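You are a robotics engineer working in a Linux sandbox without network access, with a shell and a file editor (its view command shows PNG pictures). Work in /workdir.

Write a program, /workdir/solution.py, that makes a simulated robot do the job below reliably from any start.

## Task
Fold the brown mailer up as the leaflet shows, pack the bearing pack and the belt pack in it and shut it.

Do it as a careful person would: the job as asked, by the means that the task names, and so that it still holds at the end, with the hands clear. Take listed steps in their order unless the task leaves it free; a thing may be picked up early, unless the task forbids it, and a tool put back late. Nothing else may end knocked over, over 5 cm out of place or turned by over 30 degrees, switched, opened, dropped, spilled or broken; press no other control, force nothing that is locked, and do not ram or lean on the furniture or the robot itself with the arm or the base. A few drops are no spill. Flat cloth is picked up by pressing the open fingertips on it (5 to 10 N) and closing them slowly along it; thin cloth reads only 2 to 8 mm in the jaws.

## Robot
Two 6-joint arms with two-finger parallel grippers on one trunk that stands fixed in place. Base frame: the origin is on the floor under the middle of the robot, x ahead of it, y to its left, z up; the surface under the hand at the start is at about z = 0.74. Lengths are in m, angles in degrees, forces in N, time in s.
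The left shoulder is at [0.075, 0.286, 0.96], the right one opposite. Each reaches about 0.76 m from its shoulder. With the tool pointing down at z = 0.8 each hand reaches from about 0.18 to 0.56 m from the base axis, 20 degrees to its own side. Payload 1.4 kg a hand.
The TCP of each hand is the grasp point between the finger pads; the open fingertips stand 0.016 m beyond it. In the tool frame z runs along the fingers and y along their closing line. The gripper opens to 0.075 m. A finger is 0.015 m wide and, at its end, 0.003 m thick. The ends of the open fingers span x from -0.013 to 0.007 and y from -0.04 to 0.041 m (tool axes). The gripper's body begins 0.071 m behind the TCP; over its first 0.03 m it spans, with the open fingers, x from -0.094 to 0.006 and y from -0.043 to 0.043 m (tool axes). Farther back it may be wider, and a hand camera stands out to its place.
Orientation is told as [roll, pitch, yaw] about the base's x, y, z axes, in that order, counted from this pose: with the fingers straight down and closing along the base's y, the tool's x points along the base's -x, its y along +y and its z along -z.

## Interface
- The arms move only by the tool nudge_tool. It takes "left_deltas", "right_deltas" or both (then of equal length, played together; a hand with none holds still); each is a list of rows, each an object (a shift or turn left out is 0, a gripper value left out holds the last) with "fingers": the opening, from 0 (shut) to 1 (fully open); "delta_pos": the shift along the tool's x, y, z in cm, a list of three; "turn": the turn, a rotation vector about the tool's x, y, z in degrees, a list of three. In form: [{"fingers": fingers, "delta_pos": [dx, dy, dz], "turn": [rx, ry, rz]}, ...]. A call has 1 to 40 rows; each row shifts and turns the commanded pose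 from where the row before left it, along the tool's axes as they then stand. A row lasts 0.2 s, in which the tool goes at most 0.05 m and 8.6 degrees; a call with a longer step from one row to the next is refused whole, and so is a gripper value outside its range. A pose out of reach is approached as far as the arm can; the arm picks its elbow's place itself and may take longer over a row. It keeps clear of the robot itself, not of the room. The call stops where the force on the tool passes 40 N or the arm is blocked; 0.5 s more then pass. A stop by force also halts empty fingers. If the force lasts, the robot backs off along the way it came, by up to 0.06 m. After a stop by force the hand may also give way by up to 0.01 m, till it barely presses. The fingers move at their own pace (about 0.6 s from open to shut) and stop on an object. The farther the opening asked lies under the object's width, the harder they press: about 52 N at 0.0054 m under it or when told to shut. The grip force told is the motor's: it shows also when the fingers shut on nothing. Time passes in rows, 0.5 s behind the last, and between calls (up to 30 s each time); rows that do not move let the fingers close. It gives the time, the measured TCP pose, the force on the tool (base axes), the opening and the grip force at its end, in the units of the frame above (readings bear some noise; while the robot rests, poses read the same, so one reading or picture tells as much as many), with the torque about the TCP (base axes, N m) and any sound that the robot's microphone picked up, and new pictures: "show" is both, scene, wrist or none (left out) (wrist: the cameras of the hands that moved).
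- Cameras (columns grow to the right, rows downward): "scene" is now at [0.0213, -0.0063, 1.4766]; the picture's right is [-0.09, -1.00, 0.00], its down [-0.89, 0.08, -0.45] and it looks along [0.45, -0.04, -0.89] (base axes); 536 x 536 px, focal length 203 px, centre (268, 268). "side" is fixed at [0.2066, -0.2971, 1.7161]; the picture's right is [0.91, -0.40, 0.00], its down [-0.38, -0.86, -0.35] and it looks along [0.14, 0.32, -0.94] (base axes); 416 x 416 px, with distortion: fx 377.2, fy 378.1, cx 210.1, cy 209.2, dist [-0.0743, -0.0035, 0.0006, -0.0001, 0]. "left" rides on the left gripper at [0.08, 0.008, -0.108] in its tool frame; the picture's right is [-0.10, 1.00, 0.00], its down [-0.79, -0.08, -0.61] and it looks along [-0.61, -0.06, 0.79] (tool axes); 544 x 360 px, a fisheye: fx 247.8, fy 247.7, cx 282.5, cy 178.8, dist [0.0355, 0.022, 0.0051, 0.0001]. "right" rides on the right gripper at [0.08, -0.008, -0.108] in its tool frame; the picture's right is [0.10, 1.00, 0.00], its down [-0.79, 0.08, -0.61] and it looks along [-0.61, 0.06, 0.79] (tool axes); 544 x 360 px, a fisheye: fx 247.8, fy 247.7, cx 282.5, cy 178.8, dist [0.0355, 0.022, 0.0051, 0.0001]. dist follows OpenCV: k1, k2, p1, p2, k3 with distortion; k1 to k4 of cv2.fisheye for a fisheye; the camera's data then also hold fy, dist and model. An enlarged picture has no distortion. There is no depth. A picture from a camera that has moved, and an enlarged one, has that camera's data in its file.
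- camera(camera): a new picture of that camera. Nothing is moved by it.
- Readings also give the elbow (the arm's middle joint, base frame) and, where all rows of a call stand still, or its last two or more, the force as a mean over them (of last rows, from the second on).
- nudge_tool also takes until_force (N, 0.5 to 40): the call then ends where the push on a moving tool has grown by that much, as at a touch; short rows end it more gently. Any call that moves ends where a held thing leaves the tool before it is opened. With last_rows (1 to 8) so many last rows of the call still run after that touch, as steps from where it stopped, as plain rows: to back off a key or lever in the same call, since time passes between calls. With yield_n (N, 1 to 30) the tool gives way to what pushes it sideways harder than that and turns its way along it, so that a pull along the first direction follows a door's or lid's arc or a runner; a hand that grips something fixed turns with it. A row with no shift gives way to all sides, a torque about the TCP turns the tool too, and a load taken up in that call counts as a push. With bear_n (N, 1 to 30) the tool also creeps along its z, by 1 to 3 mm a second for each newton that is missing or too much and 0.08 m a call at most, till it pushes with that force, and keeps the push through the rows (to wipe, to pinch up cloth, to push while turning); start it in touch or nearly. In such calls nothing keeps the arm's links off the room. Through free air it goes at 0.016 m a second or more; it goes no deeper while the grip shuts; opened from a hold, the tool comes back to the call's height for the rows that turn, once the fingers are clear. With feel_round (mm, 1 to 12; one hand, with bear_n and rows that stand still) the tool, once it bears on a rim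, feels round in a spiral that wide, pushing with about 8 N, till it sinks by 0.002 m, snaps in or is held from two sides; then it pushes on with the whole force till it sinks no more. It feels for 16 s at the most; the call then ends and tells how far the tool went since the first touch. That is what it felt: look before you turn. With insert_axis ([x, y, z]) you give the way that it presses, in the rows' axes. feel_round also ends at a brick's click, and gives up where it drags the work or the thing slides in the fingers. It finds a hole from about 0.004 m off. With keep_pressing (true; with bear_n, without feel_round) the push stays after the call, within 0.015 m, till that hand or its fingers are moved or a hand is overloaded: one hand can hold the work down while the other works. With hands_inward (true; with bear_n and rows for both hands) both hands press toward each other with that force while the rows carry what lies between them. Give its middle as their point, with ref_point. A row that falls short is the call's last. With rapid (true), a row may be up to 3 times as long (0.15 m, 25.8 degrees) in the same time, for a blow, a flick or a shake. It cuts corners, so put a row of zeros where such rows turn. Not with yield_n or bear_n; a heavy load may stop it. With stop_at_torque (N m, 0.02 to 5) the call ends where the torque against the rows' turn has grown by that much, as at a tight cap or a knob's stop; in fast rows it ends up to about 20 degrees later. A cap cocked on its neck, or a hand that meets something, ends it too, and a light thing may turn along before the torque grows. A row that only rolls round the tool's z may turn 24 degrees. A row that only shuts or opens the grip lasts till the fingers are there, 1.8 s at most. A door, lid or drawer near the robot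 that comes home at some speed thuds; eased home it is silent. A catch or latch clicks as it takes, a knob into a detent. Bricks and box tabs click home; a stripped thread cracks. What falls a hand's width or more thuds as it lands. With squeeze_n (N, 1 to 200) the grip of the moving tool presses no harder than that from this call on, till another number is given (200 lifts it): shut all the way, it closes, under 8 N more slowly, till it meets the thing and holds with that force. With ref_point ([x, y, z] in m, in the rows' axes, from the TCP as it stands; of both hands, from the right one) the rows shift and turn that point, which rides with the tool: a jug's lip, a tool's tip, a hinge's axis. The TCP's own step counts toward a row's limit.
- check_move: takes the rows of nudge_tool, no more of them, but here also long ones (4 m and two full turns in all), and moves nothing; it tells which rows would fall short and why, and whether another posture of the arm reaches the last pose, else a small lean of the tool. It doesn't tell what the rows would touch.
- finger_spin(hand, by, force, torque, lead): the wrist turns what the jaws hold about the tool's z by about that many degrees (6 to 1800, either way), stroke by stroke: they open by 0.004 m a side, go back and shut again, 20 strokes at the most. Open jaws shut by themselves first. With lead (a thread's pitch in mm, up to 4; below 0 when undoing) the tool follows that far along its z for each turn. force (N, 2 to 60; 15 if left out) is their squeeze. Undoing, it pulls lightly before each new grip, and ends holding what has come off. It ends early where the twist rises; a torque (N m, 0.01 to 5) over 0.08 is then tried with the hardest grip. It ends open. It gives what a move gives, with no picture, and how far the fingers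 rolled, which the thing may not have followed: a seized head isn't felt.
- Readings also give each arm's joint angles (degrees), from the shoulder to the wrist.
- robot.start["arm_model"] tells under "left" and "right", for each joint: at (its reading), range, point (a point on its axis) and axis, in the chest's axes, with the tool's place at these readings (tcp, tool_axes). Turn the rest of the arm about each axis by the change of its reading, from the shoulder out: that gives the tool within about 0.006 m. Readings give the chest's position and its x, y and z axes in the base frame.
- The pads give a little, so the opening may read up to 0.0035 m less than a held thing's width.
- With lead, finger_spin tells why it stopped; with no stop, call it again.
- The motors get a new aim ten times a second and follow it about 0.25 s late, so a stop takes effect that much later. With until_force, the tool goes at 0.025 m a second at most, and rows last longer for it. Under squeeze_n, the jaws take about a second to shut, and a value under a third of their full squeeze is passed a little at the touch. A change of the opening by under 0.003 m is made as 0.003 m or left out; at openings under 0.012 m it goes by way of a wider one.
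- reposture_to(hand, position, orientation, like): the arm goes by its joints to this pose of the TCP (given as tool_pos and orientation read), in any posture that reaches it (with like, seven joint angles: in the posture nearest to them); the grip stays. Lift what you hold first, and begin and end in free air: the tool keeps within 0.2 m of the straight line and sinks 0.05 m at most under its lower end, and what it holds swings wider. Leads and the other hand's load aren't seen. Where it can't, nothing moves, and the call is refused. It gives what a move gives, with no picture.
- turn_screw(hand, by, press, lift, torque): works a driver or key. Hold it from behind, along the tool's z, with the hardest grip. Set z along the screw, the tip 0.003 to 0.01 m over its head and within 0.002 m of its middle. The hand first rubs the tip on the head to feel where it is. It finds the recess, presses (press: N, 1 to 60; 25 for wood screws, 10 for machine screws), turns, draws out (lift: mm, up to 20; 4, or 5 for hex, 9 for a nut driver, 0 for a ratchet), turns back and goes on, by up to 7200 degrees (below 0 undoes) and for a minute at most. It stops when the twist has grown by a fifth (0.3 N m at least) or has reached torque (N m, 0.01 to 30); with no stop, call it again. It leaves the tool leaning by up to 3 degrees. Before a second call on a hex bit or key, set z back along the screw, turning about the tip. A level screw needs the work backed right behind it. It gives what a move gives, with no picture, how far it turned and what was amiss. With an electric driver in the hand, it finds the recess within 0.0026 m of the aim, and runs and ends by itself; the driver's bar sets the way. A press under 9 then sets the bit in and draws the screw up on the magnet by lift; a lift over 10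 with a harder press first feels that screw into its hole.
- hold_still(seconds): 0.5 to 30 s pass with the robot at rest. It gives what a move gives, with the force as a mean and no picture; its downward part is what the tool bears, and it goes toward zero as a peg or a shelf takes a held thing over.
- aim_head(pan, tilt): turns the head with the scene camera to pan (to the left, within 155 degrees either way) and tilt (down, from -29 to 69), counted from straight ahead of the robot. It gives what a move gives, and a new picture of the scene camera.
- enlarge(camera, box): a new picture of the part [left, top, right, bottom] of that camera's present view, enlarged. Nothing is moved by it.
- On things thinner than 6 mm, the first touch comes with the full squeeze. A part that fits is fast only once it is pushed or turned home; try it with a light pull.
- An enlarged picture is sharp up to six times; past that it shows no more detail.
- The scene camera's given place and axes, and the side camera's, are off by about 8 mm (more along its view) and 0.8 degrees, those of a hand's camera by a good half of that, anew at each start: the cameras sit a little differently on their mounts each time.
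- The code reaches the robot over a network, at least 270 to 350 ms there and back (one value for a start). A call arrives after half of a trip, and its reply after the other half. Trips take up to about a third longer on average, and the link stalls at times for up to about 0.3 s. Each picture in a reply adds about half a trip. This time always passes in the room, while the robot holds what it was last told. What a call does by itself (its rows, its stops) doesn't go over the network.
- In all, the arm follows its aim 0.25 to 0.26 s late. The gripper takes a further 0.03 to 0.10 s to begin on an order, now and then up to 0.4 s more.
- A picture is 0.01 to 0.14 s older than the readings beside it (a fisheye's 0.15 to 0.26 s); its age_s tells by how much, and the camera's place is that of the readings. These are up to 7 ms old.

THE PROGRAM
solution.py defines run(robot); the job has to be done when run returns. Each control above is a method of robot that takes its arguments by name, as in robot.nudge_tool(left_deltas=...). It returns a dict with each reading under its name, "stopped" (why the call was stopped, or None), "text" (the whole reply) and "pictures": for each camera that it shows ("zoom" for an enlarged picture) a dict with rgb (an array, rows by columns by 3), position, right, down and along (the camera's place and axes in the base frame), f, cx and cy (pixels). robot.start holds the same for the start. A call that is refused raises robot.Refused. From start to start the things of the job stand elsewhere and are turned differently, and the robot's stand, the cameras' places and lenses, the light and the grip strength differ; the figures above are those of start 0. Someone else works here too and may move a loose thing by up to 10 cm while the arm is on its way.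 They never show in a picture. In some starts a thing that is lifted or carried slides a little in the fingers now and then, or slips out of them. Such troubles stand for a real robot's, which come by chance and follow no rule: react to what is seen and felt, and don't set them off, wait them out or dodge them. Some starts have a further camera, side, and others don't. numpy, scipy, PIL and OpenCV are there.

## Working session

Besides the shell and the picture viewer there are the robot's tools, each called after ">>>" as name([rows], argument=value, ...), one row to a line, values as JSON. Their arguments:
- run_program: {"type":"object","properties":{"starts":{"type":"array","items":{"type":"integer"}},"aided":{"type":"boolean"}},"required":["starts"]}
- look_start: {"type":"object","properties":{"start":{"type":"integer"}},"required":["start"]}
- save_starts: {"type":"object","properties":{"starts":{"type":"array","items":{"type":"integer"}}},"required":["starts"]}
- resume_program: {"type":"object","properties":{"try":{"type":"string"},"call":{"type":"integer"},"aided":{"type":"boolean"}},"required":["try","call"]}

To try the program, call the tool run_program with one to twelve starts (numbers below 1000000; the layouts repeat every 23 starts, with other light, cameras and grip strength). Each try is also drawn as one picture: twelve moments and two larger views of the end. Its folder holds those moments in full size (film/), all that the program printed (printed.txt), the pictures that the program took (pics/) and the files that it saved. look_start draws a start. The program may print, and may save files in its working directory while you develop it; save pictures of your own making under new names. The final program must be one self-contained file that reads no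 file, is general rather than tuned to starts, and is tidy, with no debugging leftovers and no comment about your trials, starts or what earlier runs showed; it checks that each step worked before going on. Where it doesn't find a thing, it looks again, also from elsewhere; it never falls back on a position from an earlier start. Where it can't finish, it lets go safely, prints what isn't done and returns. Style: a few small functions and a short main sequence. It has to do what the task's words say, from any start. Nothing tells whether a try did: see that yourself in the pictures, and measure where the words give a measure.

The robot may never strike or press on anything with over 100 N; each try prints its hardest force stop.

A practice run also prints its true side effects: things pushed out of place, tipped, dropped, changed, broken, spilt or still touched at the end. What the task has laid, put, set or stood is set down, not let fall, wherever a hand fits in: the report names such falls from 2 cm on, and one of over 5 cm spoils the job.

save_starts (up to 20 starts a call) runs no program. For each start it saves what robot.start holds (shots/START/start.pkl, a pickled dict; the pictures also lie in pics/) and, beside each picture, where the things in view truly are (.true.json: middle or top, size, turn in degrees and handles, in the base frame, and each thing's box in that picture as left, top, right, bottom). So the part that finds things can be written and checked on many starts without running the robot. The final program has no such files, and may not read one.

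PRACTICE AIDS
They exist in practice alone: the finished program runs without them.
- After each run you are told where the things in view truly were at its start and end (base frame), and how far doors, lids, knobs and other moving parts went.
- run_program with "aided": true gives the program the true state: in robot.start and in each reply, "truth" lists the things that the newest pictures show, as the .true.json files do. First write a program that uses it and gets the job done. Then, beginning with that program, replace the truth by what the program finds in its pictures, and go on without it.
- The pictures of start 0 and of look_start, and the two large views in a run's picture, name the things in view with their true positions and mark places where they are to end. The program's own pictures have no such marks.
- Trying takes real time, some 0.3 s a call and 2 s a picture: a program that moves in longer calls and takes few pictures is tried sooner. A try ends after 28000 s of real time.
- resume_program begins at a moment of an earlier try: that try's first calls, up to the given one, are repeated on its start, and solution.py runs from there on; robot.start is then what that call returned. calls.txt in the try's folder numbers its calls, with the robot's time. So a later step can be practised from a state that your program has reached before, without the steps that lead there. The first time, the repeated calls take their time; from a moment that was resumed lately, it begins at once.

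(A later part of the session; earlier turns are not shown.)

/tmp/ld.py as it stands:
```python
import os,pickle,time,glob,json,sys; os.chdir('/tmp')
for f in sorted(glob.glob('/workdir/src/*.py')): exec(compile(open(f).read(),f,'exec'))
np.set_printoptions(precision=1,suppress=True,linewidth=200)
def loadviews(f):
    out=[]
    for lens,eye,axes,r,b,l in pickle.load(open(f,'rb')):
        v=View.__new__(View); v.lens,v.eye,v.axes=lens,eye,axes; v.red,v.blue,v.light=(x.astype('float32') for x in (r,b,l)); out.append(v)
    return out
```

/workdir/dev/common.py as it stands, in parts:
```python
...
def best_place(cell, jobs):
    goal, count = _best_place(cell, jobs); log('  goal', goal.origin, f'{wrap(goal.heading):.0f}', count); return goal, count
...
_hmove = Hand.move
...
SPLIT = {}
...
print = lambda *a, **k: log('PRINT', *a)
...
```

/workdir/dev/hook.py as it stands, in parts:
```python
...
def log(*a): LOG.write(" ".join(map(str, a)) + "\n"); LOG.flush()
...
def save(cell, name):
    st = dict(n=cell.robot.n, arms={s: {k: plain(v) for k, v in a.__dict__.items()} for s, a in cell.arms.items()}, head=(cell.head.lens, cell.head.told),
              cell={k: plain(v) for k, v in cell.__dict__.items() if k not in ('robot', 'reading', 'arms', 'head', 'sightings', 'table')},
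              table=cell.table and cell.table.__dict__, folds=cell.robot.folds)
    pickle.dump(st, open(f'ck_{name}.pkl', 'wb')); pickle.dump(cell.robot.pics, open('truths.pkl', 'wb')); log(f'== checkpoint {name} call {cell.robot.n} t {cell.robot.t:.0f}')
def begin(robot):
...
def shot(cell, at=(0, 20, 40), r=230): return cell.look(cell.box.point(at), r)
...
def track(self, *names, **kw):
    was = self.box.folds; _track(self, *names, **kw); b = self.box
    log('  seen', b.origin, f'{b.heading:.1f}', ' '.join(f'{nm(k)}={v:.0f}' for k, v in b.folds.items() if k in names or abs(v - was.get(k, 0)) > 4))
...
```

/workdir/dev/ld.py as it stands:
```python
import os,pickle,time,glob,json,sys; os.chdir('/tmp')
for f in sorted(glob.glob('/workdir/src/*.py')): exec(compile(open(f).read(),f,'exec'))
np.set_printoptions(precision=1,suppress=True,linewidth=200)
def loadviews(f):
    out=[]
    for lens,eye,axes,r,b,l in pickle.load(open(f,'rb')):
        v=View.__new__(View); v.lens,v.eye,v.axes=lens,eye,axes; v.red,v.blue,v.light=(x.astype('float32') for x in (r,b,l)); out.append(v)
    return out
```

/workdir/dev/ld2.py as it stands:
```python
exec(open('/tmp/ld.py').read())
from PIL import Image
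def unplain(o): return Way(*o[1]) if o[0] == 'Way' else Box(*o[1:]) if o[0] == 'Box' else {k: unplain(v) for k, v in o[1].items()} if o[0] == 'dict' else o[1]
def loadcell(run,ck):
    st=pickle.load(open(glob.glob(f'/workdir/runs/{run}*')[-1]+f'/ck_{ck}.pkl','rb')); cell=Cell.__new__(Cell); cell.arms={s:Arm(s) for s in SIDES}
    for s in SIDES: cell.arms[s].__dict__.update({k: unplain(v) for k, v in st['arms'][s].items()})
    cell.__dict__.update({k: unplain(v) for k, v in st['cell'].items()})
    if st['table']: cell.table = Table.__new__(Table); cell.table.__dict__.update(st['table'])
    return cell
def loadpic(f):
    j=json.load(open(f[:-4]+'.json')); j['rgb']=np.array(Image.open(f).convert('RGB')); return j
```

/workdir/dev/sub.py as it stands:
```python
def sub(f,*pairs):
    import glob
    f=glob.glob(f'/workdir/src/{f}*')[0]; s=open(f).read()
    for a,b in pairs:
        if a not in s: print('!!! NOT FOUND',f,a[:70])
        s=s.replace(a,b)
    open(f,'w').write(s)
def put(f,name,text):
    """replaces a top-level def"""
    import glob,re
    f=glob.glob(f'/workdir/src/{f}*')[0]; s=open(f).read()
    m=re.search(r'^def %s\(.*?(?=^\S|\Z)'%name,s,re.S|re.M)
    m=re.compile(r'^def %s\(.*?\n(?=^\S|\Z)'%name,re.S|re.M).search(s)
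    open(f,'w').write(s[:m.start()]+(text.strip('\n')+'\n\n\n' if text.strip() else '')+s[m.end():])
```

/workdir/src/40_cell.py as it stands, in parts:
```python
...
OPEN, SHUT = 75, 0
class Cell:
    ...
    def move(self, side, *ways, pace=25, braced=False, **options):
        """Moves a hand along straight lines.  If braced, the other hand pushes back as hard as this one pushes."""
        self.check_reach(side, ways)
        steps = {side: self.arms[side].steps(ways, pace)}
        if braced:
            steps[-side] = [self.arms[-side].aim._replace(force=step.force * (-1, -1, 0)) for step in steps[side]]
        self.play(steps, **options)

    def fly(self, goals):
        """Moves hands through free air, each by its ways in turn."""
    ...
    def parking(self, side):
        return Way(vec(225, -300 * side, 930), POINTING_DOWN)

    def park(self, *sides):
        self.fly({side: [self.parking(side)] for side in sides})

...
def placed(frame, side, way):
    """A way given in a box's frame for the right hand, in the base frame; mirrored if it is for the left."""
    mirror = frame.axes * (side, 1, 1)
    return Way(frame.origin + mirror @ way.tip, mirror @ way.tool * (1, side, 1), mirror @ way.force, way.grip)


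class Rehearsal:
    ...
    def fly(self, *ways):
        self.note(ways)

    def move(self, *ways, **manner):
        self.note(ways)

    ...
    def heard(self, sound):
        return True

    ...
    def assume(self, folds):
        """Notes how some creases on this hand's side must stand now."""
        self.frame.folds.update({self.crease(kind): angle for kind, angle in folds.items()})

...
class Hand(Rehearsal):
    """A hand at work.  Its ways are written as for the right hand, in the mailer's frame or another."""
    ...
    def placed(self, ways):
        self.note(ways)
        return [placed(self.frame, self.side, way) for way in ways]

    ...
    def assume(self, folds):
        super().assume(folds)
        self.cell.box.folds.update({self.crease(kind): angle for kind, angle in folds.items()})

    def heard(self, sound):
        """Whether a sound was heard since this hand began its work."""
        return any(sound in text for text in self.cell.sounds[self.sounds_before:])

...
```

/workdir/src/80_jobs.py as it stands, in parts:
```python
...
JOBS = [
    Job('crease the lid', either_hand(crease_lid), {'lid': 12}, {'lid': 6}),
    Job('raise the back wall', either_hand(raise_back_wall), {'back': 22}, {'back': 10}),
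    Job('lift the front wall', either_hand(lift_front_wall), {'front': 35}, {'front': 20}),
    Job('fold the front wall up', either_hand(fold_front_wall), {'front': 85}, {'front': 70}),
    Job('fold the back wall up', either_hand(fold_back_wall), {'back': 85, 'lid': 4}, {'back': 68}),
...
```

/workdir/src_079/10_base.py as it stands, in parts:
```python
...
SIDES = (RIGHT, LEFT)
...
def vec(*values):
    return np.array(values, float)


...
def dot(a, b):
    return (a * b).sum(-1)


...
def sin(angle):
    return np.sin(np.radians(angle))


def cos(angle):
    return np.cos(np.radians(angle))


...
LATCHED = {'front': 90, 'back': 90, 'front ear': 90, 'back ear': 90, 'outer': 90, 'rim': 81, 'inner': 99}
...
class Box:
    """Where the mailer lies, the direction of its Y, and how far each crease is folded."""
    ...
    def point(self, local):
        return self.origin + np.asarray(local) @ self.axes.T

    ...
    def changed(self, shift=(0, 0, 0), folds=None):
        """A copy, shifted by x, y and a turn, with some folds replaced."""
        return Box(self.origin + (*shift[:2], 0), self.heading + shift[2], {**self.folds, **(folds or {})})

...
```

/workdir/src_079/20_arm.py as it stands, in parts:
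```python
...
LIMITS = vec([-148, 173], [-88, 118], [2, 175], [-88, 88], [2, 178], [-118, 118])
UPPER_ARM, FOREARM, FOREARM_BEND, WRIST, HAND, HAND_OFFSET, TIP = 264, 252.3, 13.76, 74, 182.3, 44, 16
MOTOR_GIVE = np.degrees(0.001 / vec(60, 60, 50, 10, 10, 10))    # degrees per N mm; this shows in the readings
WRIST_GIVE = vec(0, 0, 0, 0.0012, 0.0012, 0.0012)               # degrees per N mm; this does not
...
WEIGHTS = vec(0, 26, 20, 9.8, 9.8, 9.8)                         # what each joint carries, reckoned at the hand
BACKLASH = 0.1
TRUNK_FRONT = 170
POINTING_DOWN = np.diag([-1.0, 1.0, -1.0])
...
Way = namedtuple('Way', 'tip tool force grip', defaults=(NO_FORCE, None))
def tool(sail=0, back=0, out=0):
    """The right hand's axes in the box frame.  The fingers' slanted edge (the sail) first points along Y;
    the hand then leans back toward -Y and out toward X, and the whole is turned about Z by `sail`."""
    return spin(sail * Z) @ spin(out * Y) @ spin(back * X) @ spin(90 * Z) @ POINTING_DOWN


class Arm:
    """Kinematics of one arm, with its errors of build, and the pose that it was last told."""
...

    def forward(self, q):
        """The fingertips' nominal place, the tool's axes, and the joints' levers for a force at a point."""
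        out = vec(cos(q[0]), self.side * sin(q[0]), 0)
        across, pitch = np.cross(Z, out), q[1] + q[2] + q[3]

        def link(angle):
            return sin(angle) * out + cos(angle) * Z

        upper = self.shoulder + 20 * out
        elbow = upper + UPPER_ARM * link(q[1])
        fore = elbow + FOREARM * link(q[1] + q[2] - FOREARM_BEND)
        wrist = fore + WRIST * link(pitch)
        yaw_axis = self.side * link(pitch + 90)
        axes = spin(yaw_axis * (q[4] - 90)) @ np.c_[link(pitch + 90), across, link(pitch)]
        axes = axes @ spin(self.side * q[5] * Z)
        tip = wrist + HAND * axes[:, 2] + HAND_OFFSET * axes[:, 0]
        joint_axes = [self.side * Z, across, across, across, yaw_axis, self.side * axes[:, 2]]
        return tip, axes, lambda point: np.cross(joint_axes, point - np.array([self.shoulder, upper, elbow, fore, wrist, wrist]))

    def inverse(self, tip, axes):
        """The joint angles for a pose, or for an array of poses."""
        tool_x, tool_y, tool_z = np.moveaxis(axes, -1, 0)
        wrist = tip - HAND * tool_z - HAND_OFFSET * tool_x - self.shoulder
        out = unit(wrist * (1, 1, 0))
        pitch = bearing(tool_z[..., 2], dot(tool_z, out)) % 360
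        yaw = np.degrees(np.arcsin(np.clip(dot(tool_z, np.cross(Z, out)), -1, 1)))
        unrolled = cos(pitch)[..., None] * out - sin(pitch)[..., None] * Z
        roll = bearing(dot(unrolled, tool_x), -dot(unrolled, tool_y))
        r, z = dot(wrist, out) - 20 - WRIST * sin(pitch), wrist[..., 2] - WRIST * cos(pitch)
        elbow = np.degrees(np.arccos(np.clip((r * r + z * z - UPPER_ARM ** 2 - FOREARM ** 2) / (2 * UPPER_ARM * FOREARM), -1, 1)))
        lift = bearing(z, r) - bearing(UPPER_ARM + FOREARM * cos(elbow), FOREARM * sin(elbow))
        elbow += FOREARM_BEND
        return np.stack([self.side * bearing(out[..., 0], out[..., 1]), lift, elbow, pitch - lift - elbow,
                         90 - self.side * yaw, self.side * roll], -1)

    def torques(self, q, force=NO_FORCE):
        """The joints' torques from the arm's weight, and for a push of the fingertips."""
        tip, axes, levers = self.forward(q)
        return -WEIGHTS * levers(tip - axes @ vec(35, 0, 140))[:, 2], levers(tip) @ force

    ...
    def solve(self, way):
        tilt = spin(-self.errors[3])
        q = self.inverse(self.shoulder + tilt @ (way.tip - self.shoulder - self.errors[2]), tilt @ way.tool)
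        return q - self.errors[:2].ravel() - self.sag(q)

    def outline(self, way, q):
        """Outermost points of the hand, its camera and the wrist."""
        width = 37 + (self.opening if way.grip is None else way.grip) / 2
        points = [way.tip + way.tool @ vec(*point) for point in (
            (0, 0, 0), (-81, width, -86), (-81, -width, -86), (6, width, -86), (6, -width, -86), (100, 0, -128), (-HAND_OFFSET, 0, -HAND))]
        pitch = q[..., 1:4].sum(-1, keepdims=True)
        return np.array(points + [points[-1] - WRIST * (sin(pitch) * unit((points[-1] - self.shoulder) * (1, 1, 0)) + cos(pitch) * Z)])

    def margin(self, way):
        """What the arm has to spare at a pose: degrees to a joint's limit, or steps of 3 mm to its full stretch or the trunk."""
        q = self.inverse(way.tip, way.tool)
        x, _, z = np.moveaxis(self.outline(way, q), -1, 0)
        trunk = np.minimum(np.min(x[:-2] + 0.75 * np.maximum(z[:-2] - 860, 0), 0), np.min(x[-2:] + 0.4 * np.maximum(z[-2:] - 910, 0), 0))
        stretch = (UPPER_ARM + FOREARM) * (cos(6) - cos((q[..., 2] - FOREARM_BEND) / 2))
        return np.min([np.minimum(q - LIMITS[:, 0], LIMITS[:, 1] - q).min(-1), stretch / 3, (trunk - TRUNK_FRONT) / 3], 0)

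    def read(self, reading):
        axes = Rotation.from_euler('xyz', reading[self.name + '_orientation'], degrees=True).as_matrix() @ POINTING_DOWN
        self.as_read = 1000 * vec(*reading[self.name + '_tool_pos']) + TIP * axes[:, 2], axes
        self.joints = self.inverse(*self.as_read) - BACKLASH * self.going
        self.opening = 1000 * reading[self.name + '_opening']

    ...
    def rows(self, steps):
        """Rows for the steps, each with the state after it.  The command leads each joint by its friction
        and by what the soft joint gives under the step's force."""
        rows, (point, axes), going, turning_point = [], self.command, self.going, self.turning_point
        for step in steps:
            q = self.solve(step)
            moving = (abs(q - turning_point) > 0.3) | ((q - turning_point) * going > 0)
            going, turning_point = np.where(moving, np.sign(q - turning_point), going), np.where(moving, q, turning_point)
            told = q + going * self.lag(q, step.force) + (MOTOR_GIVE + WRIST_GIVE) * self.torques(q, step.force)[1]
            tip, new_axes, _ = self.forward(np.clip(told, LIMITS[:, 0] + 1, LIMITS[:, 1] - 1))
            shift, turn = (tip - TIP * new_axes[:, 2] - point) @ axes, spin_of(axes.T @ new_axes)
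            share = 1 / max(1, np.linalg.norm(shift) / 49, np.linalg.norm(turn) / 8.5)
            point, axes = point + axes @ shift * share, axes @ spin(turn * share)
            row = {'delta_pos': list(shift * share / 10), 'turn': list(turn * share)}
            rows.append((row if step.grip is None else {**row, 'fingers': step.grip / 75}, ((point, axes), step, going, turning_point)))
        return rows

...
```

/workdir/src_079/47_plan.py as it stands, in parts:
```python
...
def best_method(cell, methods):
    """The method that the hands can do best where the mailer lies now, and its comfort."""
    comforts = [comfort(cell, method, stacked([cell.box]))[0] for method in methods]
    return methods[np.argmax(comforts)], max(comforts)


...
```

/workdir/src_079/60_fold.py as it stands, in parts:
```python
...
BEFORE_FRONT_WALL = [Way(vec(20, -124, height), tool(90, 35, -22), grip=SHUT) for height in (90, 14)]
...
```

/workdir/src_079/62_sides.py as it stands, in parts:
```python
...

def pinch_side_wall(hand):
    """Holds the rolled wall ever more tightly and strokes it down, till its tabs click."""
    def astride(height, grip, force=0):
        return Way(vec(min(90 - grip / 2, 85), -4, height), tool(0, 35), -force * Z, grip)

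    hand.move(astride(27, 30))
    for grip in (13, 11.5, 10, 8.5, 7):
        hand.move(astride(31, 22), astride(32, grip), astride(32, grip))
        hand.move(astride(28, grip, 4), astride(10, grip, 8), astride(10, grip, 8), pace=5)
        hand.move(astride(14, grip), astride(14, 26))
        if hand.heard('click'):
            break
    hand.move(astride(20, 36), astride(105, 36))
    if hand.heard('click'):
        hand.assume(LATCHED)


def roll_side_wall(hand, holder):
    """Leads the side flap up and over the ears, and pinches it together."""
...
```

View /tmp/a.png

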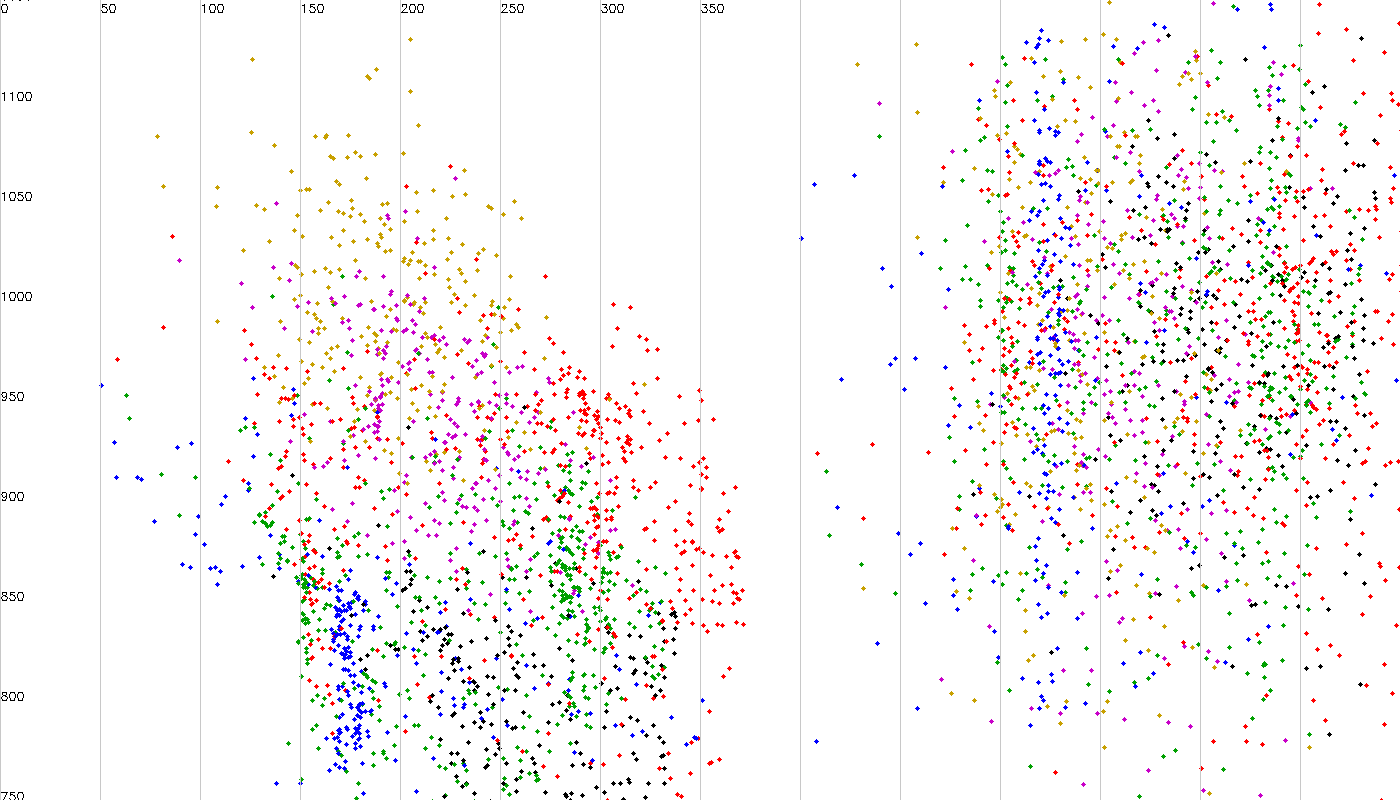

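```bash
cd /workdir && cat > /tmp/t3.py <<'E'
exec(open('/workdir/dev/ld2.py').read())
D=pickle.load(open('/tmp/trunk.pkl','rb')); A={s:Arm(s) for s in SIDES}
tips=np.array([d[1] for d in D]); T=np.array([d[2] for d in D]); P=np.array([A[s].outline(Way(t,M,grip=75),q) for s,t,M,q in D]); M=np.array([A[s].margin(Way(t,M,grip=75)) for s,t,M,q in D]); S=np.array([d[0] for d in D])
def model(v):
    x0,z0=v[:2]; out=[]
    for (x,y,z,r) in v[2:18].reshape(4,4):
        for sg in (1,-1):
            p=tips+T@vec(x,sg*y,z); dx,dz=p[:,0]-x0,p[:,2]-z0; out.append(np.where((dx>0)&(dz>0),np.hypot(dx,dz),np.maximum(dx,dz))-r)
    for k,r in ((6,v[18]),(7,v[19])):
        p=P[:,k]; dx,dz=p[:,0]-x0,p[:,2]-z0; out.append(np.where((dx>0)&(dz>0),np.hypot(dx,dz),np.maximum(dx,dz))-r)
    return np.array(out)
best=None
for z0 in (800,830,860):
  v0=vec(135,z0, 100,0,-128,40, -81,74,-86,15, 6,74,-86,15, -44,0,-140,60, 60,60)
  r=least_squares(lambda v:np.r_[model(v).min(0),(v-v0)/10],v0,loss='soft_l1',f_scale=3); print(r.cost,r.x)
  if best is None or r.cost<best.cost: best=r
e=model(best.x); m=e.min(0); print(np.percentile(m,[0,5,25,50,75,95,100]),np.bincount(e.argmin(0)))
for i in np.argsort(-m)[:10]: print(round(m[i]),round(M[i]),S[i],tips[i],T[i][:,2]*10,T[i][:,0]*10,P[i,6],P[i,7],e[:,i].argmin())
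E
python3 /tmp/t3.py
```

```text
1910.2307546583647 [ 140.4  855.   101.1   -3.8 -146.4   21.8  -85.7   49.8  -78.9   38.8  -20.6   17.5  -68.6   71.6  -47.2    0.1 -137.3   54.2   47.7   60. ]
1904.1926666395739 [ 141.3  855.8  101.1    4.1 -146.2   20.8  -85.9   49.7  -79.1   37.8  -21.5   16.5  -68.8   71.4  -47.4    0.  -134.1   53.4   46.5   60. ]
1900.789571729301 [ 140.2  855.   101.1   -3.8 -146.4   21.9  -85.7   49.7  -79.    39.1  -20.5   17.6  -68.6   71.6  -52.1   -0.  -136.4   55.8   47.9   60. ]
[-35.3  -6.2  -1.8  -0.    1.7   7.6  56.9] [64 75 16 18 42 40  0  0  2]
57 11 1 [ 242.  -203.5  874.5] [ 2.7  2.1 -9.4] [-8.  -4.9 -3.4] [ 227.7 -220.2 1060.7] [ 205.2 -230.9 1130.4] 4
51 4 1 [ 277.5 -304.2  868.4] [ 5.5  5.  -6.7] [-7.9  5.8 -2.2] [ 212.1 -419.9 1000.6] [ 201.6 -411.6 1073.4] 5
39 1 1 [ 275.6 -305.2  857.4] [ 6.   4.4 -6.7] [-7.2  6.6 -2.2] [ 198.5 -413.6  989.6] [ 183.3 -401.1 1061. ] 5
27 3 1 [ 266.2 -366.6  885.6] [ 7.3  0.7 -6.8] [-2.7  9.5 -1.8] [ 145.6 -421.9 1018.2] [ 125.9 -393.9 1083.9] 5
24 -9 1 [ 262.1 -257.2  946.2] [ 6.8  7.2 -1.5] [-6.2  4.6 -6.3] [ 165.9 -408.6 1000.9] [ 180.1 -423.3 1072. ] 0
16 5 1 [ 205.3 -135.3  857.7] [ 0.4  3.4 -9.4] [-1.1 -9.3 -3.4] [ 202.8 -156.1 1044.1] [ 188.4 -170.6 1115.2] 4
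14 3 1 [201.3  45.2 854.8] [ 1.8  3.  -9.4] [-5.6 -7.5 -3.4] [ 194.2   24.4 1041. ] [ 184.6    1.1 1110.6] 4
14 -16 1 [ 204.3 -117.6  936.2] [ 2.2  9.6 -1.5] [-7.7  0.8 -6.3] [ 198.  -296.9  990.8] [ 134.8 -298.3 1029.2] 0
13 2 1 [202.6  32.4 855.9] [ 1.4  3.1 -9.4] [-3.9 -8.6 -3.4] [ 193.9   13.2 1042.3] [ 184.   -10.1 1111.8] 4
13 4 1 [ 272.  -187.3  728.9] [ 3.1 -4.5 -8.4] [-4.8  6.9 -5.4] [ 236.3 -136.1  905.8] [ 241.2 -131.5  979.5] 0
```

```bash
cd /workdir && cat > /tmp/t3.py <<'E'
exec(open('/workdir/dev/ld2.py').read())
D=pickle.load(open('/tmp/trunk.pkl','rb')); A={s:Arm(s) for s in SIDES}
tips=np.array([d[1] for d in D]); T=np.array([d[2] for d in D]); P=np.array([A[s].outline(Way(t,M,grip=75),q) for s,t,M,q in D])
P[:,5]=tips+T@vec(100,0,-143)
def model(v):
    r=vec(v[2],v[3],v[3],v[4],v[4],v[5],v[6],v[6]); dx,dz=P[...,0]-v[0],np.maximum(P[...,2]-v[1],0)
    return np.hypot(np.maximum(dx,0),dz)+np.minimum(dx,0)*(dz==0)-r
v0=vec(140,855,15,15,15,25,60)
r=least_squares(lambda v:np.r_[model(v).min(1),(v-v0)/10],v0,loss='soft_l1',f_scale=3); e=model(r.x); m=e.min(1); print(r.cost,r.x,np.percentile(m,[0,5,25,50,75,90,95,100]),np.bincount(e.argmin(1)))
for k in range(7): print(k,np.percentile(m[e.argmin(1)==k],[10,50,90]) if (e.argmin(1)==k).any() else '')
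E
python3 /tmp/t3.py
```

```text
2783.8125041080243 [144.7 861.7  55.4  13.8   9.6  21.1  39.9] [-55.2 -10.3  -2.8  -0.2   2.8   7.9  11.9  51.2] [ 21  16  20  26  31 141   2]
0 [-24.4   1.2  13.8]
1 [-5.  -2.2  6.3]
2 [-2.8 -0.2  7.7]
3 [-4.4 -1.7 13.2]
4 [-3.4  0.2 21.1]
5 [-5.1 -0.1  6.5]
6 [-0.2 -0.1 -0.1]
```

```bash
cd /workdir && cp -r src src_081 && cat > /tmp/e.py <<'E'
exec(open('/workdir/dev/sub.py').read())
s=open('/workdir/src/20_arm.py').read()
a=s.index('    def margin(self, way):'); b=s.index('    def read(self, reading):')
s=s[:a]+'''    def from_trunk(self, way):
        """How far the hand's commanded pose keeps from the trunk.  Under a force the command lies beyond the hand."""
        width = 12 + (self.opening if way.grip is None else way.grip) / 2
        balls = vec([101, 0, -146, 24], [-86, width, -79, 41], [-86, -width, -79, 41], [-20, 17, -69, 73], [-20, -17, -69, 73],
                    [-47, 0, -137, 58], [-HAND_OFFSET, 0, -HAND, 52])
        wrist = way.tool @ vec(-HAND_OFFSET, 0, -HAND - WRIST / 2)
        offsets, turn = np.array([way.tool @ ball[:3] for ball in balls]), np.radians(0.009) * np.cross(way.force, wrist)
        x, _, z = np.moveaxis(way.tip + offsets + 2 * way.force + np.cross(turn, offsets - wrist) - TRUNK_CORNER, -1, 0)
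        return np.min(np.where(z > 0, np.hypot(np.maximum(x, 0), z), x).T - balls[:, 3], -1)

    def margin(self, way):
        """What the arm has to spare at a pose: degrees to a joint's limit, or steps of 3 mm to its full stretch or the trunk."""
        q = self.inverse(way.tip, way.tool)
        stretch = (UPPER_ARM + FOREARM) * (cos(6) - cos((q[..., 2] - FOREARM_BEND) / 2))
        return np.min([np.minimum(q - LIMITS[:, 0], LIMITS[:, 1] - q).min(-1), stretch / 3, self.from_trunk(way) / 3], 0)

'''+s[b:]
s=s.replace('TRUNK_FRONT = 170','TRUNK_CORNER = vec(140, 0, 855)                                 # the upper edge of its front')
open('/workdir/src/20_arm.py','w').write(s)
E
python3 /tmp/e.py; cat > /tmp/t2.py <<'E'
exec(open('/workdir/dev/ld2.py').read())
cell=loadcell('081_start1','j1'); a=cell.arms[-1]; w=placed(cell.box,-1,BEFORE_FRONT_WALL[1]); print([a.from_trunk(w._replace(grip=g)) for g in (0,75)], a.from_trunk(cell.parking(-1)))
cell=loadcell('081_start1','pre8'); box=Box((360.7,1.9,742.5),0.7); a=cell.arms[1]
for f in (0,4,8,15): print(f,a.from_trunk(placed(box,1,Way(vec(84,-4,10),tool(0,35),-f*Z,13))))
w=placed(box,1,Way(vec(84,-4,10),tool(0,35),-8*Z,13)); q=a.solve(w); told=q+(MOTOR_GIVE+WRIST_GIVE)*a.torques(q,w.force)[1]; t,ax,_=a.forward(told); print('exact',a.from_trunk(Way(t,ax,grip=13)))
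for run in ('081_start1','081_start4','081_start6'):
  cell=loadcell(run,'j4'); cell.packs={}
  for x in (350,380,410,440):
    cell.box=Box((x,10,740),0,cell.box.folds); print(run,x,[round(best_method(cell,j.methods)[1]) for j in JOBS])
E
python3 /tmp/t2.py
```

```text
[np.float64(20.455469668360195), np.float64(-7.615277261242682)] 105.21616088334974
0 27.262434610007375
4 19.187724857422808
8 11.11301510483824
15 -3.0177269621847245
exact -3.102293332543269
081_start1 350 [-4, 20, -12, -12, 20, 0, 0, 6, 1, 6, 1, 7, 7, -4, -8, 20]
081_start1 380 [-4, 14, -5, -4, 16, 10, 10, 15, 11, 15, 11, 17, 17, 1, 1, 20]
081_start1 410 [-3, 4, 3, 4, 6, 11, 10, 15, 20, 20, 20, 20, 20, 7, 8, 16]
081_start1 440 [-6, -1, 6, 13, -1, 1, 0, 15, 20, 20, 20, 20, 20, 9, 8, 8]
081_start4 350 [-4, 9, -12, -12, 20, 0, 0, 3, 1, 6, 1, 7, 7, -4, -8, 20]
081_start4 380 [-4, -1, -5, -4, 15, 10, 10, 2, 9, 15, 11, 17, 17, 1, 1, 20]
081_start4 410 [-7, -10, 3, 4, 5, 11, 10, 2, 8, 20, 20, 20, 20, 7, 8, 16]
081_start4 440 [-12, -12, 6, 13, -1, 1, 0, 2, 8, 13, 17, 20, 20, 9, 8, 8]
081_start6 350 [-4, 20, -12, -12, 20, 0, 0, 6, 1, 6, 1, 7, 7, -4, -8, 20]
081_start6 380 [-4, 14, -5, -4, 16, 10, 10, 15, 11, 15, 11, 17, 17, 1, 1, 20]
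081_start6 410 [-3, 4, 3, 4, 6, 11, 10, 16, 20, 20, 20, 20, 20, 7, 8, 16]
081_start6 440 [-3, -1, 6, 13, -1, 1, 0, 16, 20, 20, 20, 20, 20, 9, 8, 8]
```

```bash
cd /workdir && cat > /tmp/e.py <<'E'
s=open('/workdir/src/20_arm.py').read()
a=s.index('    def forward(self, q):'); b=s.index('    def inverse(self')
s=s[:a]+'''    def forward(self, q):
        """The fingertips' nominal place, the tool's axes, and the joints' torques for a force at a point.  Takes arrays too."""
        swing, lift, elbow, bend, yaw, roll = np.moveaxis(q, -1, 0)[..., None]
        out, across = cos(swing) * X + self.side * sin(swing) * Y, cos(swing) * Y - self.side * sin(swing) * X
        upper_arm, forearm, along, ahead = (sin(angle) * out + cos(angle) * Z for angle in (
            lift, lift + elbow - FOREARM_BEND, lift + elbow + bend, lift + elbow + bend + 90))
        joints = np.cumsum([self.shoulder + 0 * out, 20 * out, UPPER_ARM * upper_arm, FOREARM * forearm, WRIST * along, 0 * out], 0)
        yaw, roll = self.side * (yaw - 90), self.side * roll
        unrolled, tool_z = cos(yaw) * across + sin(yaw) * along, cos(yaw) * along - sin(yaw) * across
        tool_x, tool_y = cos(roll) * ahead + sin(roll) * unrolled, cos(roll) * unrolled - sin(roll) * ahead
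        joint_axes = np.array([self.side * Z + 0 * out, across, across, across, self.side * ahead, self.side * tool_z])
        return (joints[-1] + HAND * tool_z + HAND_OFFSET * tool_x, np.stack([tool_x, tool_y, tool_z], -1),
                lambda force, point: np.moveaxis(dot(np.cross(joint_axes, point - joints), force), 0, -1))

'''+s[b:]
s=s.replace('''        tip, axes, levers = self.forward(q)
        return -WEIGHTS * levers(tip - axes @ vec(35, 0, 140))[:, 2], levers(tip) @ force''','''        tip, axes, torques = self.forward(q)
        return WEIGHTS * torques(-Z, tip - axes @ vec(35, 0, 140)), torques(force, tip)

    def give(self, q, force):
        """By how much the soft joints give under a push of the fingertips."""
        return (MOTOR_GIVE + WRIST_GIVE) * self.torques(q, force)[1]''')
s=s.replace("(MOTOR_GIVE + WRIST_GIVE) * self.torques(q, step.force)[1]","self.give(q, step.force)")
a=s.index('    def from_trunk(self'); b=s.index('    def read(self, reading):')
s=s[:a]+'''    def from_trunk(self, tip, axes, grip):
        """How far the hand keeps from the trunk, as the robot reckons it."""
        width = 12 + (self.opening if grip is None else grip) / 2
        balls = vec([101, 0, -146, 24], [-86, width, -79, 41], [-86, -width, -79, 41], [-20, 17, -69, 73], [-20, -17, -69, 73],
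                    [-47, 0, -137, 58], [-HAND_OFFSET, 0, -HAND, 52])
        x, _, z = np.moveaxis((tip - TRUNK_CORNER)[..., None] + axes @ balls[:, :3].T, -2, 0)
        return np.min(np.where(z > 0, np.hypot(np.maximum(x, 0), z), x) - balls[:, 3], -1)

    def margin(self, way):
        """What the arm has to spare at a pose: degrees to a joint's limit, or steps of 3 mm to its full stretch or the trunk."""
        q = self.inverse(way.tip, way.tool)
        told = self.forward(q + self.give(q, way.force)) if np.any(way.force) else way
        stretch = (UPPER_ARM + FOREARM) * (cos(6) - cos((q[..., 2] - FOREARM_BEND) / 2))
        return np.min([np.minimum(q - LIMITS[:, 0], LIMITS[:, 1] - q).min(-1), stretch / 3, self.from_trunk(*told[:2], way.grip) / 3], 0)

'''+s[b:]
open('/workdir/src/20_arm.py','w').write(s)
E
python3 /tmp/e.py; cat > /tmp/t2.py <<'E'
exec(open('/workdir/dev/ld2.py').read())
g={}; exec(open('/workdir/src_081/10_base.py').read()+open('/workdir/src_081/20_arm.py').read(),g)
for s in SIDES:
    q=vec(20,30,100,20,70,-40); a,b=Arm(s),g['Arm'](s); F=vec(1,2,3)
    print(abs(a.forward(q)[0]-b.forward(q)[0]).max(),abs(a.forward(q)[1]-b.forward(q)[1]).max(),abs(np.array(a.torques(q,F))-np.array(b.torques(q,F))).max())
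t=time.time(); [a.forward(q) for i in range(1000)]; t1=time.time(); [b.forward(q) for i in range(1000)]; print(t1-t,time.time()-t1)
cell=loadcell('081_start1','pre8'); box=Box((360.7,1.9,742.5),0.7); a=cell.arms[1]
for f in (0,4,8,15): print(f,3*a.margin(placed(box,1,Way(vec(84,-4,10),tool(0,35),-f*Z,13))))
for run in ('081_start1','081_start4'):
  cell=loadcell(run,'j4'); cell.packs={}
  for x in (350,380,410,440):
    cell.box=Box((x,10,740),0,cell.box.folds); print(run,x,[round(best_method(cell,j.methods)[1]) for j in JOBS])
  cell=loadcell(run,'room'); t=time.time(); jobs=JOBS
  while jobs:
    goal,c=best_place(cell,jobs); print(goal.origin,round(goal.heading),c,round(time.time()-t,1)); cell.box=goal.changed(folds={n:f for j in jobs[:c] for n,f in j.folds.items()}); jobs=jobs[c:]
E
python3 /tmp/t2.py
```

```text
2.842170943040401e-14 1.1102230246251565e-16 2.2737367544323206e-13
2.842170943040401e-14 1.1102230246251565e-16 2.2737367544323206e-13
0.10500097274780273 0.1427135467529297
0 27.262434610007375
4 13.079936968173428
8 -0.9004762520400504
15 -24.61159611941801
081_start1 350 [-4, 20, -12, -12, 12, 0, 0, 7, -1, 6, -1, 7, 7, -4, -8, 20]
081_start1 380 [-4, 14, -5, -4, 16, 10, 10, 15, 9, 15, 9, 17, 17, 1, 1, 20]
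081_start1 410 [-3, 4, 3, 4, 6, 11, 10, 15, 19, 20, 19, 20, 20, 7, 8, 16]
081_start1 440 [-6, -1, 6, 13, -1, 1, 0, 15, 20, 20, 20, 20, 20, 9, 8, 8]
[356.5 -37.  742.5] -40 4 0.6
[386.5   3.  742.5] 0 9 1.4
[436.5  63.  742.5] 0 3 2.1
081_start4 350 [-4, 9, -12, -12, 12, 0, 0, 3, -1, 6, -1, 7, 7, -4, -8, 20]
081_start4 380 [-4, -1, -5, -4, 15, 10, 10, 2, 9, 15, 9, 17, 17, 1, 1, 20]
081_start4 410 [-7, -10, 3, 4, 5, 11, 10, 2, 8, 20, 19, 20, 20, 7, 8, 16]
081_start4 440 [-12, -12, 6, 13, -1, 1, 0, 2, 8, 13, 17, 20, 20, 9, 8, 8]
[360.3  41.2 744.7] 42 4 0.4
[379.   81.9 744.7] 2 12 0.9
```

```bash
cd /workdir && cat > /tmp/e.py <<'E'
exec(open('/workdir/dev/sub.py').read())
put('62','pinch_side_wall','''
def pinch_side_wall(hand):
    """Pinches the rolled wall, bears down on it and lets it slip, which drives the inner wall's tabs home."""
    def astride(height, grip, force=0):
        return Way(vec(min(90 - grip / 2, 85), -8, height), tool(0, np.interp(grip, (20, 30), (28, 35))), -force * Z, grip)

    hand.move(astride(27, 30))
    for height, force in ((16, 16), (20, 20), (24, 23)):
        hand.move(astride(height + 2, 20), astride(height, 6), astride(height, 6))
        hand.move(*[astride(height, grip, force) for grip in (6, 6, 14, 14)], astride(height, 20))
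        if hand.heard('click'):
            break
    hand.move(astride(24, 36), astride(105, 36))
    if hand.heard('click'):
        hand.assume(LATCHED)
''')
sub('40',("""        self.fly({side: [self.parking(side)] for side in sides})""","""        self.fly({side: [self.parking(side)._replace(grip=SHUT)] for side in sides})"""))
E
python3 /tmp/e.py; cat > dev/a.py <<'E'
def run(robot):
    cell = begin(robot)
    roll_side_wall(Hand(cell, 1), Hand(cell, -1)); cell.track(('outer', 1), ('rim', 1), ('inner', 1)); save(cell, 'end')
E
python3 dev/mk.py dev/a.py 081_start4 j7
```

```text
resume 081_start4 call 217
UNREACHABLE right [85. -8. 20.] [ 45.  32. 115.   8. 106.  36.] line [1809, 1320, 1301, 1779, 795, 647]
UNREACHABLE right [85. -8. 20.] [ 45.  32. 115.   8. 106.  36.] line [1809, 1320, 1301, 1779, 795, 647]
UNREACHABLE right [83. -8. 20.] [ 45.  32. 115.   8. 106.  36.] line [1809, 1320, 1301, 1779, 795, 647]
UNREACHABLE right [83. -8. 20.] [ 45.  32. 115.   8. 106.  36.] line [1809, 1320, 1301, 1779, 795, 647]
dry run: worst margin -4 ('right', array([85., -8., 24.])) lowest body [37, 'right', array([183., -10.,  15.])]
```

>>> resume_program(try="081_start4", call=217, aided=true)

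```text
start 4: the program crashed; ended at 695 s after 15 calls; force stops 1, the hardest at 40 N; side effects: none; picture: runs/083_start4/film.png
truly, at the start (base frame, m): brown mailer middle [0.427, -0.028, 0.741], turned -148.0 degrees; bearing pack middle [0.457, 0.254, 0.748], turned 90.0 degrees; brown mailer inside top [0.43, -0.032, 0.743], turned -148.0 degrees; belt pack middle [0.4, -0.311, 0.748], turned -91.0 degrees; silicone sock middle [0.273, 0.498, 0.75], turned -90.0 degrees; brown mailer right back ear middle [0.379, -0.154, 0.741], turned to 0.0 degrees (shut 90.0, open 0.0); brown mailer right lid wing middle [0.431, -0.218, 0.741], turned to 0.0 degrees (shut 90.0, open 0.0); brown mailer right inner wall middle [0.274, -0.125, 0.741], turned to 0.0 degrees (shut 90.0, open 0.0); brown mailer right wall top middle [0.301, -0.108, 0.741], turned to 0.0 degrees (shut 90.0, open 0.0); brown mailer right outer wall middle [0.328, -0.091, 0.741], turned to -0.0 degrees (shut 90.0, open 0.0); brown mailer back wall middle [0.471, -0.097, 0.741], turned to -0.0 degrees (shut 90.0, open 0.0); brown mailer lid middle [0.514, -0.165, 0.741], turned to -0.0 degrees (shut 90.0, open 0.0); scrap tray middle [0.513, 0.368, 0.751], turned -90.0 degrees; brown mailer right front ear middle [0.293, -0.018, 0.741], turned to -0.0 degrees (shut 90.0, open 0.0); brown mailer tuck flap middle [0.554, -0.229, 0.741], turned to -0.0 degrees (shut 90.0, open 0.0); brown mailer front wall middle [0.384, 0.04, 0.741], turned to 0.0 degrees (shut 90.0, open 0.0)
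truly, at the end (base frame, m): brown mailer middle [0.377, 0.038, 0.741], turned -86.0 degrees; bearing pack middle [0.327, 0.409, 0.748], turned -123.0 degrees; brown mailer inside top [0.381, 0.038, 0.743], turned -86.0 degrees; belt pack middle [0.281, -0.362, 0.748], turned -86.0 degrees; brown mailer left inner wall middle [0.364, 0.219, 0.743], turned to 0.2 degrees (shut 90.0, open 0.0); brown mailer left front ear middle [0.336, 0.123, 0.773], turned to 82.8 degrees (shut 90.0, open 0.0); brown mailer left wall top middle [0.366, 0.187, 0.742], turned to 0.3 degrees (shut 90.0, open 0.0); brown mailer left lid wing middle [0.427, 0.14, 0.85], turned to -0.0 degrees (shut 90.0, open 0.0); silicone sock middle [0.273, 0.498, 0.75], turned -90.0 degrees; brown mailer left outer wall middle [0.368, 0.155, 0.742], turned to 0.5 degrees (shut 90.0, open 0.0); brown mailer left back ear middle [0.405, 0.13, 0.772], turned to 77.8 degrees (shut 90.0, open 0.0); brown mailer right wall top middle [0.387, -0.087, 0.789], turned to 46.2 degrees (shut 90.0, open 0.0); brown mailer right inner wall middle [0.385, -0.06, 0.804], turned to 60.4 degrees (shut 90.0, open 0.0); brown mailer right front ear middle [0.349, -0.052, 0.773], turned to 84.1 degrees (shut 90.0, open 0.0); brown mailer tuck flap middle [0.426, 0.042, 0.925], turned to 0.7 degrees (shut 90.0, open 0.0); brown mailer front wall middle [0.32, 0.034, 0.77], turned to 79.9 degrees (shut 90.0, open 0.0)
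truly, parts that move: brown mailer right back ear turns from 90 (shut) to 0 (open) degrees: 0 at the start, -30.9 to 149.7 on the way, 78.4 at the end; brown mailer right lid wing turns from 90 (shut) to 0 (open) degrees: 0 at the start, 0 to 0.2 on the way, -0 at the end; brown mailer right inner wall turns from 90 (shut) to 0 (open) degrees: 0 at the start, 0 to 111 on the way, 60.4 at the end; brown mailer right wall top turns from 90 (shut) to 0 (open) degrees: 0 at the start, -0.5 to 85.6 on the way, 46.2 at the end; brown mailer right outer wall turns from 90 (shut) to 0 (open) degrees: -0 at the start, -0.3 to 90 on the way, 50 at the end; brown mailer back wall turns from 90 (shut) to 0 (open) degrees: -0 at the start, -0 to 150.2 on the way, 80.5 at the end; brown mailer lid turns from 90 (shut) to 0 (open) degrees: -0 at the start, -0 to 16 on the way, 15.4 at the end; brown mailer right front ear turns from 90 (shut) to 0 (open) degrees: -0 at the start, -27.7 to 159.7 on the way, 84.1 at the end
Traceback (most recent call last):
  File "solution.py", line 1809, in run
    roll_side_wall(Hand(cell, 1), Hand(cell, -1)); cell.track(('outer', 1), ('rim', 1), ('inner', 1)); save(cell, 'end')
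    ~~~~~~~~~~~~~~^^^^^^^^^^^^^^^^^^^^^^^^^^^^^^^
  File "solution.py", line 1320, in roll_side_wall
    pinch_side_wall(hand)
    ~~~~~~~~~~~~~~~^^^^^^
  File "solution.py", line 1301, in pinch_side_wall
    hand.move(*[astride(height, grip, force) for grip in (6, 6, 14, 14)], astride(height, 20))
    ~~~~~~~~~^^^^^^^^^^^^^^^^^^^^^^^^^^^^^^^^^^^^^^^^^^^^^^^^^^^^^^^^^^^^^^^^^^^^^^^^^^^^^^^^^
  File "solution.py", line 1779, in hmove
    _hmove(self, *ways[i:i + n], **kw)
    ~~~~~~^^^^^^^^^^^^^^^^^^^^^^^^^^^^
  File "solution.py", line 795, in move
    self.cell.move(self.side, *self.placed(ways), **manner)
    ~~~~~~~~~~~~~~^^^^^^^^^^^^^^^^^^^^^^^^^^^^^^^^^^^^^^^^^
  File "solution.py", line 651, in move
    self.play(steps, **options)
    ~~~~~~~~~^^^^^^^^^^^^^^^^^^
  File "solution.py", line 1714, in play
    _play(self, steps, **kw)
    ~~~~~^^^^^^^^^^^^^^^^^^^
  File "solution.py", line 632, in play
    raise Failed(f'a move was cut short: {stopped or "out of reach"}')
<run_path>.Failed: a move was cut short: stopped in row 7 (right hand): the force on the tool passed its limit at 40 N (the readings are from after the stop); the commanded pose is now the measured one
```

```bash
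cd /workdir; cut -c1-170 $(ls -d runs/* | tail -1)/log.txt
```

```text
218 655s l aim [-50. -63.  94.] err [-0.8 -0.3 -2.3] F [-1.  0.  4.] o 47.5 
219 658s l aim [-38. -55.  34.] err [-5.6 -1.  -1.3] F [-2. -4.  2.] o 2.5 g 56
220 660s l aim [-38. -55.  34.] err [-7.5 -4.1 -4.5] F [ 1.  0. 14.] o 2.5 g 56
  [221] TRUE [0.378, 0.052, 0.742] 6.0 tilt 0 back=72 front=87 lid=16 backEL=78 backER=78 frontEL=83 frontER=84 outerR=31
  seen [370.5  50.6 744.7] 5.8 lid=16 back=73
222 664s r aim [165.  84.  66.] err [ 1.3 -3.9 -1.9] F [ 0. -8.  1.] o 0.0 
223 671s r aim [165.  79.  72.] err [ 2.2 -3.6 -5.2] F [-0.  9. -4.] o 0.0 
224 673s r aim [225. -10. 115.] err [-1.6 -2.9 -0.9] F [ 2.  6. -2.] o 0.0 
225 681s r aim [ 73. -10.  28.] err [-4.5 -2.1  3.7] F [ 5. -6.  4.] o 38.8 
225 681s l aim [-39. -51.  34.] err [-4.8 -2.  -2.2] F [-1. -3.  2.] o 2.5 g 56
226 682s r aim [75. -8. 27.] err [-1.7 -2.   3.1] F [ 6. -5.  3.] o 30.0 
227 684s r aim [85. -8. 16.] err [-5.7  9.5 11.7] F [-2. -2.  8.] o 8.7 g 37
  !! 228 stopped in row 7 (right hand): the force on the tool passed its limit at 40 N (the readings are from after the stop); the commanded pose is now the measured one 
```

```bash
cd /workdir && cat > /tmp/e.py <<'E'
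exec(open('/workdir/dev/sub.py').read())
sub('62',("""    for height, force in ((16, 16), (20, 20), (24, 23)):
        hand.move(astride(height + 2, 20), astride(height, 6), astride(height, 6))
        hand.move(*[astride(height, grip, force) for grip in (6, 6, 14, 14)], astride(height, 20))
""","""    for height, force in ((16, 13), (20, 16), (20, 18)):
        hand.move(astride(height, 20), astride(height, 20))
        hand.move(astride(height, 6), astride(height, 6))
        hand.move(*[astride(height, grip, force) for grip in (6, 6, 6, 14, 14)], astride(height, 20))
"""))
E
python3 /tmp/e.py; cat > dev/a.py <<'E'
SPLIT['pinch_side_wall'] = 3
def hmove(self, *ways, **kw):
    import sys
    n = SPLIT.get(sys._getframe(1).f_code.co_name, 99)
    for i in range(0, len(ways), n): _hmove(self, *ways[i:i + n], **kw)
    if sys._getframe(1).f_code.co_name == 'pinch_side_wall' and len(ways) > 2: shot(self.cell, (60, 0, 40), 120)
Hand.move = hmove
def run(robot):
    cell = begin(robot)
    try: roll_side_wall(Hand(cell, 1), Hand(cell, -1)); cell.track(('outer', 1), ('rim', 1), ('inner', 1)); save(cell, 'end')
    except Failed as e: log('FAILED', e)
E
python3 dev/mk.py dev/a.py 081_start4 j7 | tail -1
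```

```text
dry run: worst margin 1 ('right', array([83., -8., 20.])) lowest body [37, 'right', array([183., -10.,  15.])]
```

>>> resume_program(try="081_start4", call=217, aided=true)

```text
start 4: the program ran to its end; ended at 701 s after 21 calls; force stops 0; side effects: spares box front is still touched; spares box right side is still touched; spares box right inner is still touched; picture: runs/084_start4/film.png
truly, at the start (base frame, m): brown mailer middle [0.427, -0.028, 0.741], turned -148.0 degrees; bearing pack middle [0.457, 0.254, 0.748], turned 90.0 degrees; brown mailer inside top [0.43, -0.032, 0.743], turned -148.0 degrees; belt pack middle [0.4, -0.311, 0.748], turned -91.0 degrees; silicone sock middle [0.273, 0.498, 0.75], turned -90.0 degrees; brown mailer right back ear middle [0.379, -0.154, 0.741], turned to 0.0 degrees (shut 90.0, open 0.0); brown mailer right lid wing middle [0.431, -0.218, 0.741], turned to 0.0 degrees (shut 90.0, open 0.0); brown mailer right inner wall middle [0.274, -0.125, 0.741], turned to 0.0 degrees (shut 90.0, open 0.0); brown mailer right wall top middle [0.301, -0.108, 0.741], turned to 0.0 degrees (shut 90.0, open 0.0); brown mailer right outer wall middle [0.328, -0.091, 0.741], turned to -0.0 degrees (shut 90.0, open 0.0); brown mailer back wall middle [0.471, -0.097, 0.741], turned to -0.0 degrees (shut 90.0, open 0.0); brown mailer lid middle [0.514, -0.165, 0.741], turned to -0.0 degrees (shut 90.0, open 0.0); scrap tray middle [0.513, 0.368, 0.751], turned -90.0 degrees; brown mailer right front ear middle [0.293, -0.018, 0.741], turned to -0.0 degrees (shut 90.0, open 0.0); brown mailer tuck flap middle [0.554, -0.229, 0.741], turned to -0.0 degrees (shut 90.0, open 0.0); brown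 mailer front wall middle [0.384, 0.04, 0.741], turned to 0.0 degrees (shut 90.0, open 0.0)
truly, at the end (base frame, m): brown mailer middle [0.38, 0.049, 0.743], turned -85.0 degrees; bearing pack middle [0.327, 0.409, 0.748], turned -123.0 degrees; brown mailer inside top [0.384, 0.049, 0.744], turned -85.0 degrees; belt pack middle [0.281, -0.362, 0.748], turned -86.0 degrees; brown mailer right front ear middle [0.357, -0.039, 0.772], turned to 89.5 degrees (shut 90.0, open 0.0); brown mailer right outer wall middle [0.388, -0.039, 0.772], turned to 90.0 degrees (shut 90.0, open 0.0); brown mailer right inner wall middle [0.388, -0.033, 0.775], turned to 110.6 degrees (shut 90.0, open 0.0); brown mailer right wall top middle [0.388, -0.036, 0.802], turned to 69.5 degrees (shut 90.0, open 0.0); brown mailer left front ear middle [0.34, 0.133, 0.771], turned to 82.9 degrees (shut 90.0, open 0.0); brown mailer front wall middle [0.326, 0.044, 0.771], turned to 87.0 degrees (shut 90.0, open 0.0); brown mailer right back ear middle [0.421, -0.033, 0.774], turned to 89.5 degrees (shut 90.0, open 0.0); brown mailer left outer wall middle [0.369, 0.166, 0.743], turned to 0.4 degrees (shut 90.0, open 0.0); brown mailer left back ear middle [0.405, 0.141, 0.773], turned to 77.9 degrees (shut 90.0, open 0.0); brown mailer right lid wing middle [0.441, -0.044, 0.852], turned to -0.0 degrees (shut 90.0, open 0.0); brown mailer back wall middle [0.436, 0.054, 0.773], turned to 82.6 degrees (shut 90.0, open 0.0); brown mailer left wall top middle [0.366, 0.198, 0.743], turned to -0.1 degrees (shut 90.0, open 0.0)
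truly, parts that move: brown mailer right back ear turns from 90 (shut) to 0 (open) degrees: 0 at the start, 0 to 89.6 on the way, 89.5 at the end; brown mailer right lid wing turns from 90 (shut) to 0 (open) degrees: 0 at the start, 0 to 0 on the way, -0 at the end; brown mailer right inner wall turns from 90 (shut) to 0 (open) degrees: 0 at the start, 0 to 111.2 on the way, 110.6 at the end; brown mailer right wall top turns from 90 (shut) to 0 (open) degrees: 0 at the start, 0 to 84.3 on the way, 69.5 at the end; brown mailer right outer wall turns from 90 (shut) to 0 (open) degrees: -0 at the start, -0 to 90.1 on the way, 90 at the end; brown mailer back wall turns from 90 (shut) to 0 (open) degrees: -0 at the start, -0 to 87.4 on the way, 82.6 at the end; brown mailer lid turns from 90 (shut) to 0 (open) degrees: -0 at the start, -0 to 15.7 on the way, 15.3 at the end; brown mailer right front ear turns from 90 (shut) to 0 (open) degrees: -0 at the start, -0 to 89.6 on the way, 89.5 at the end
```

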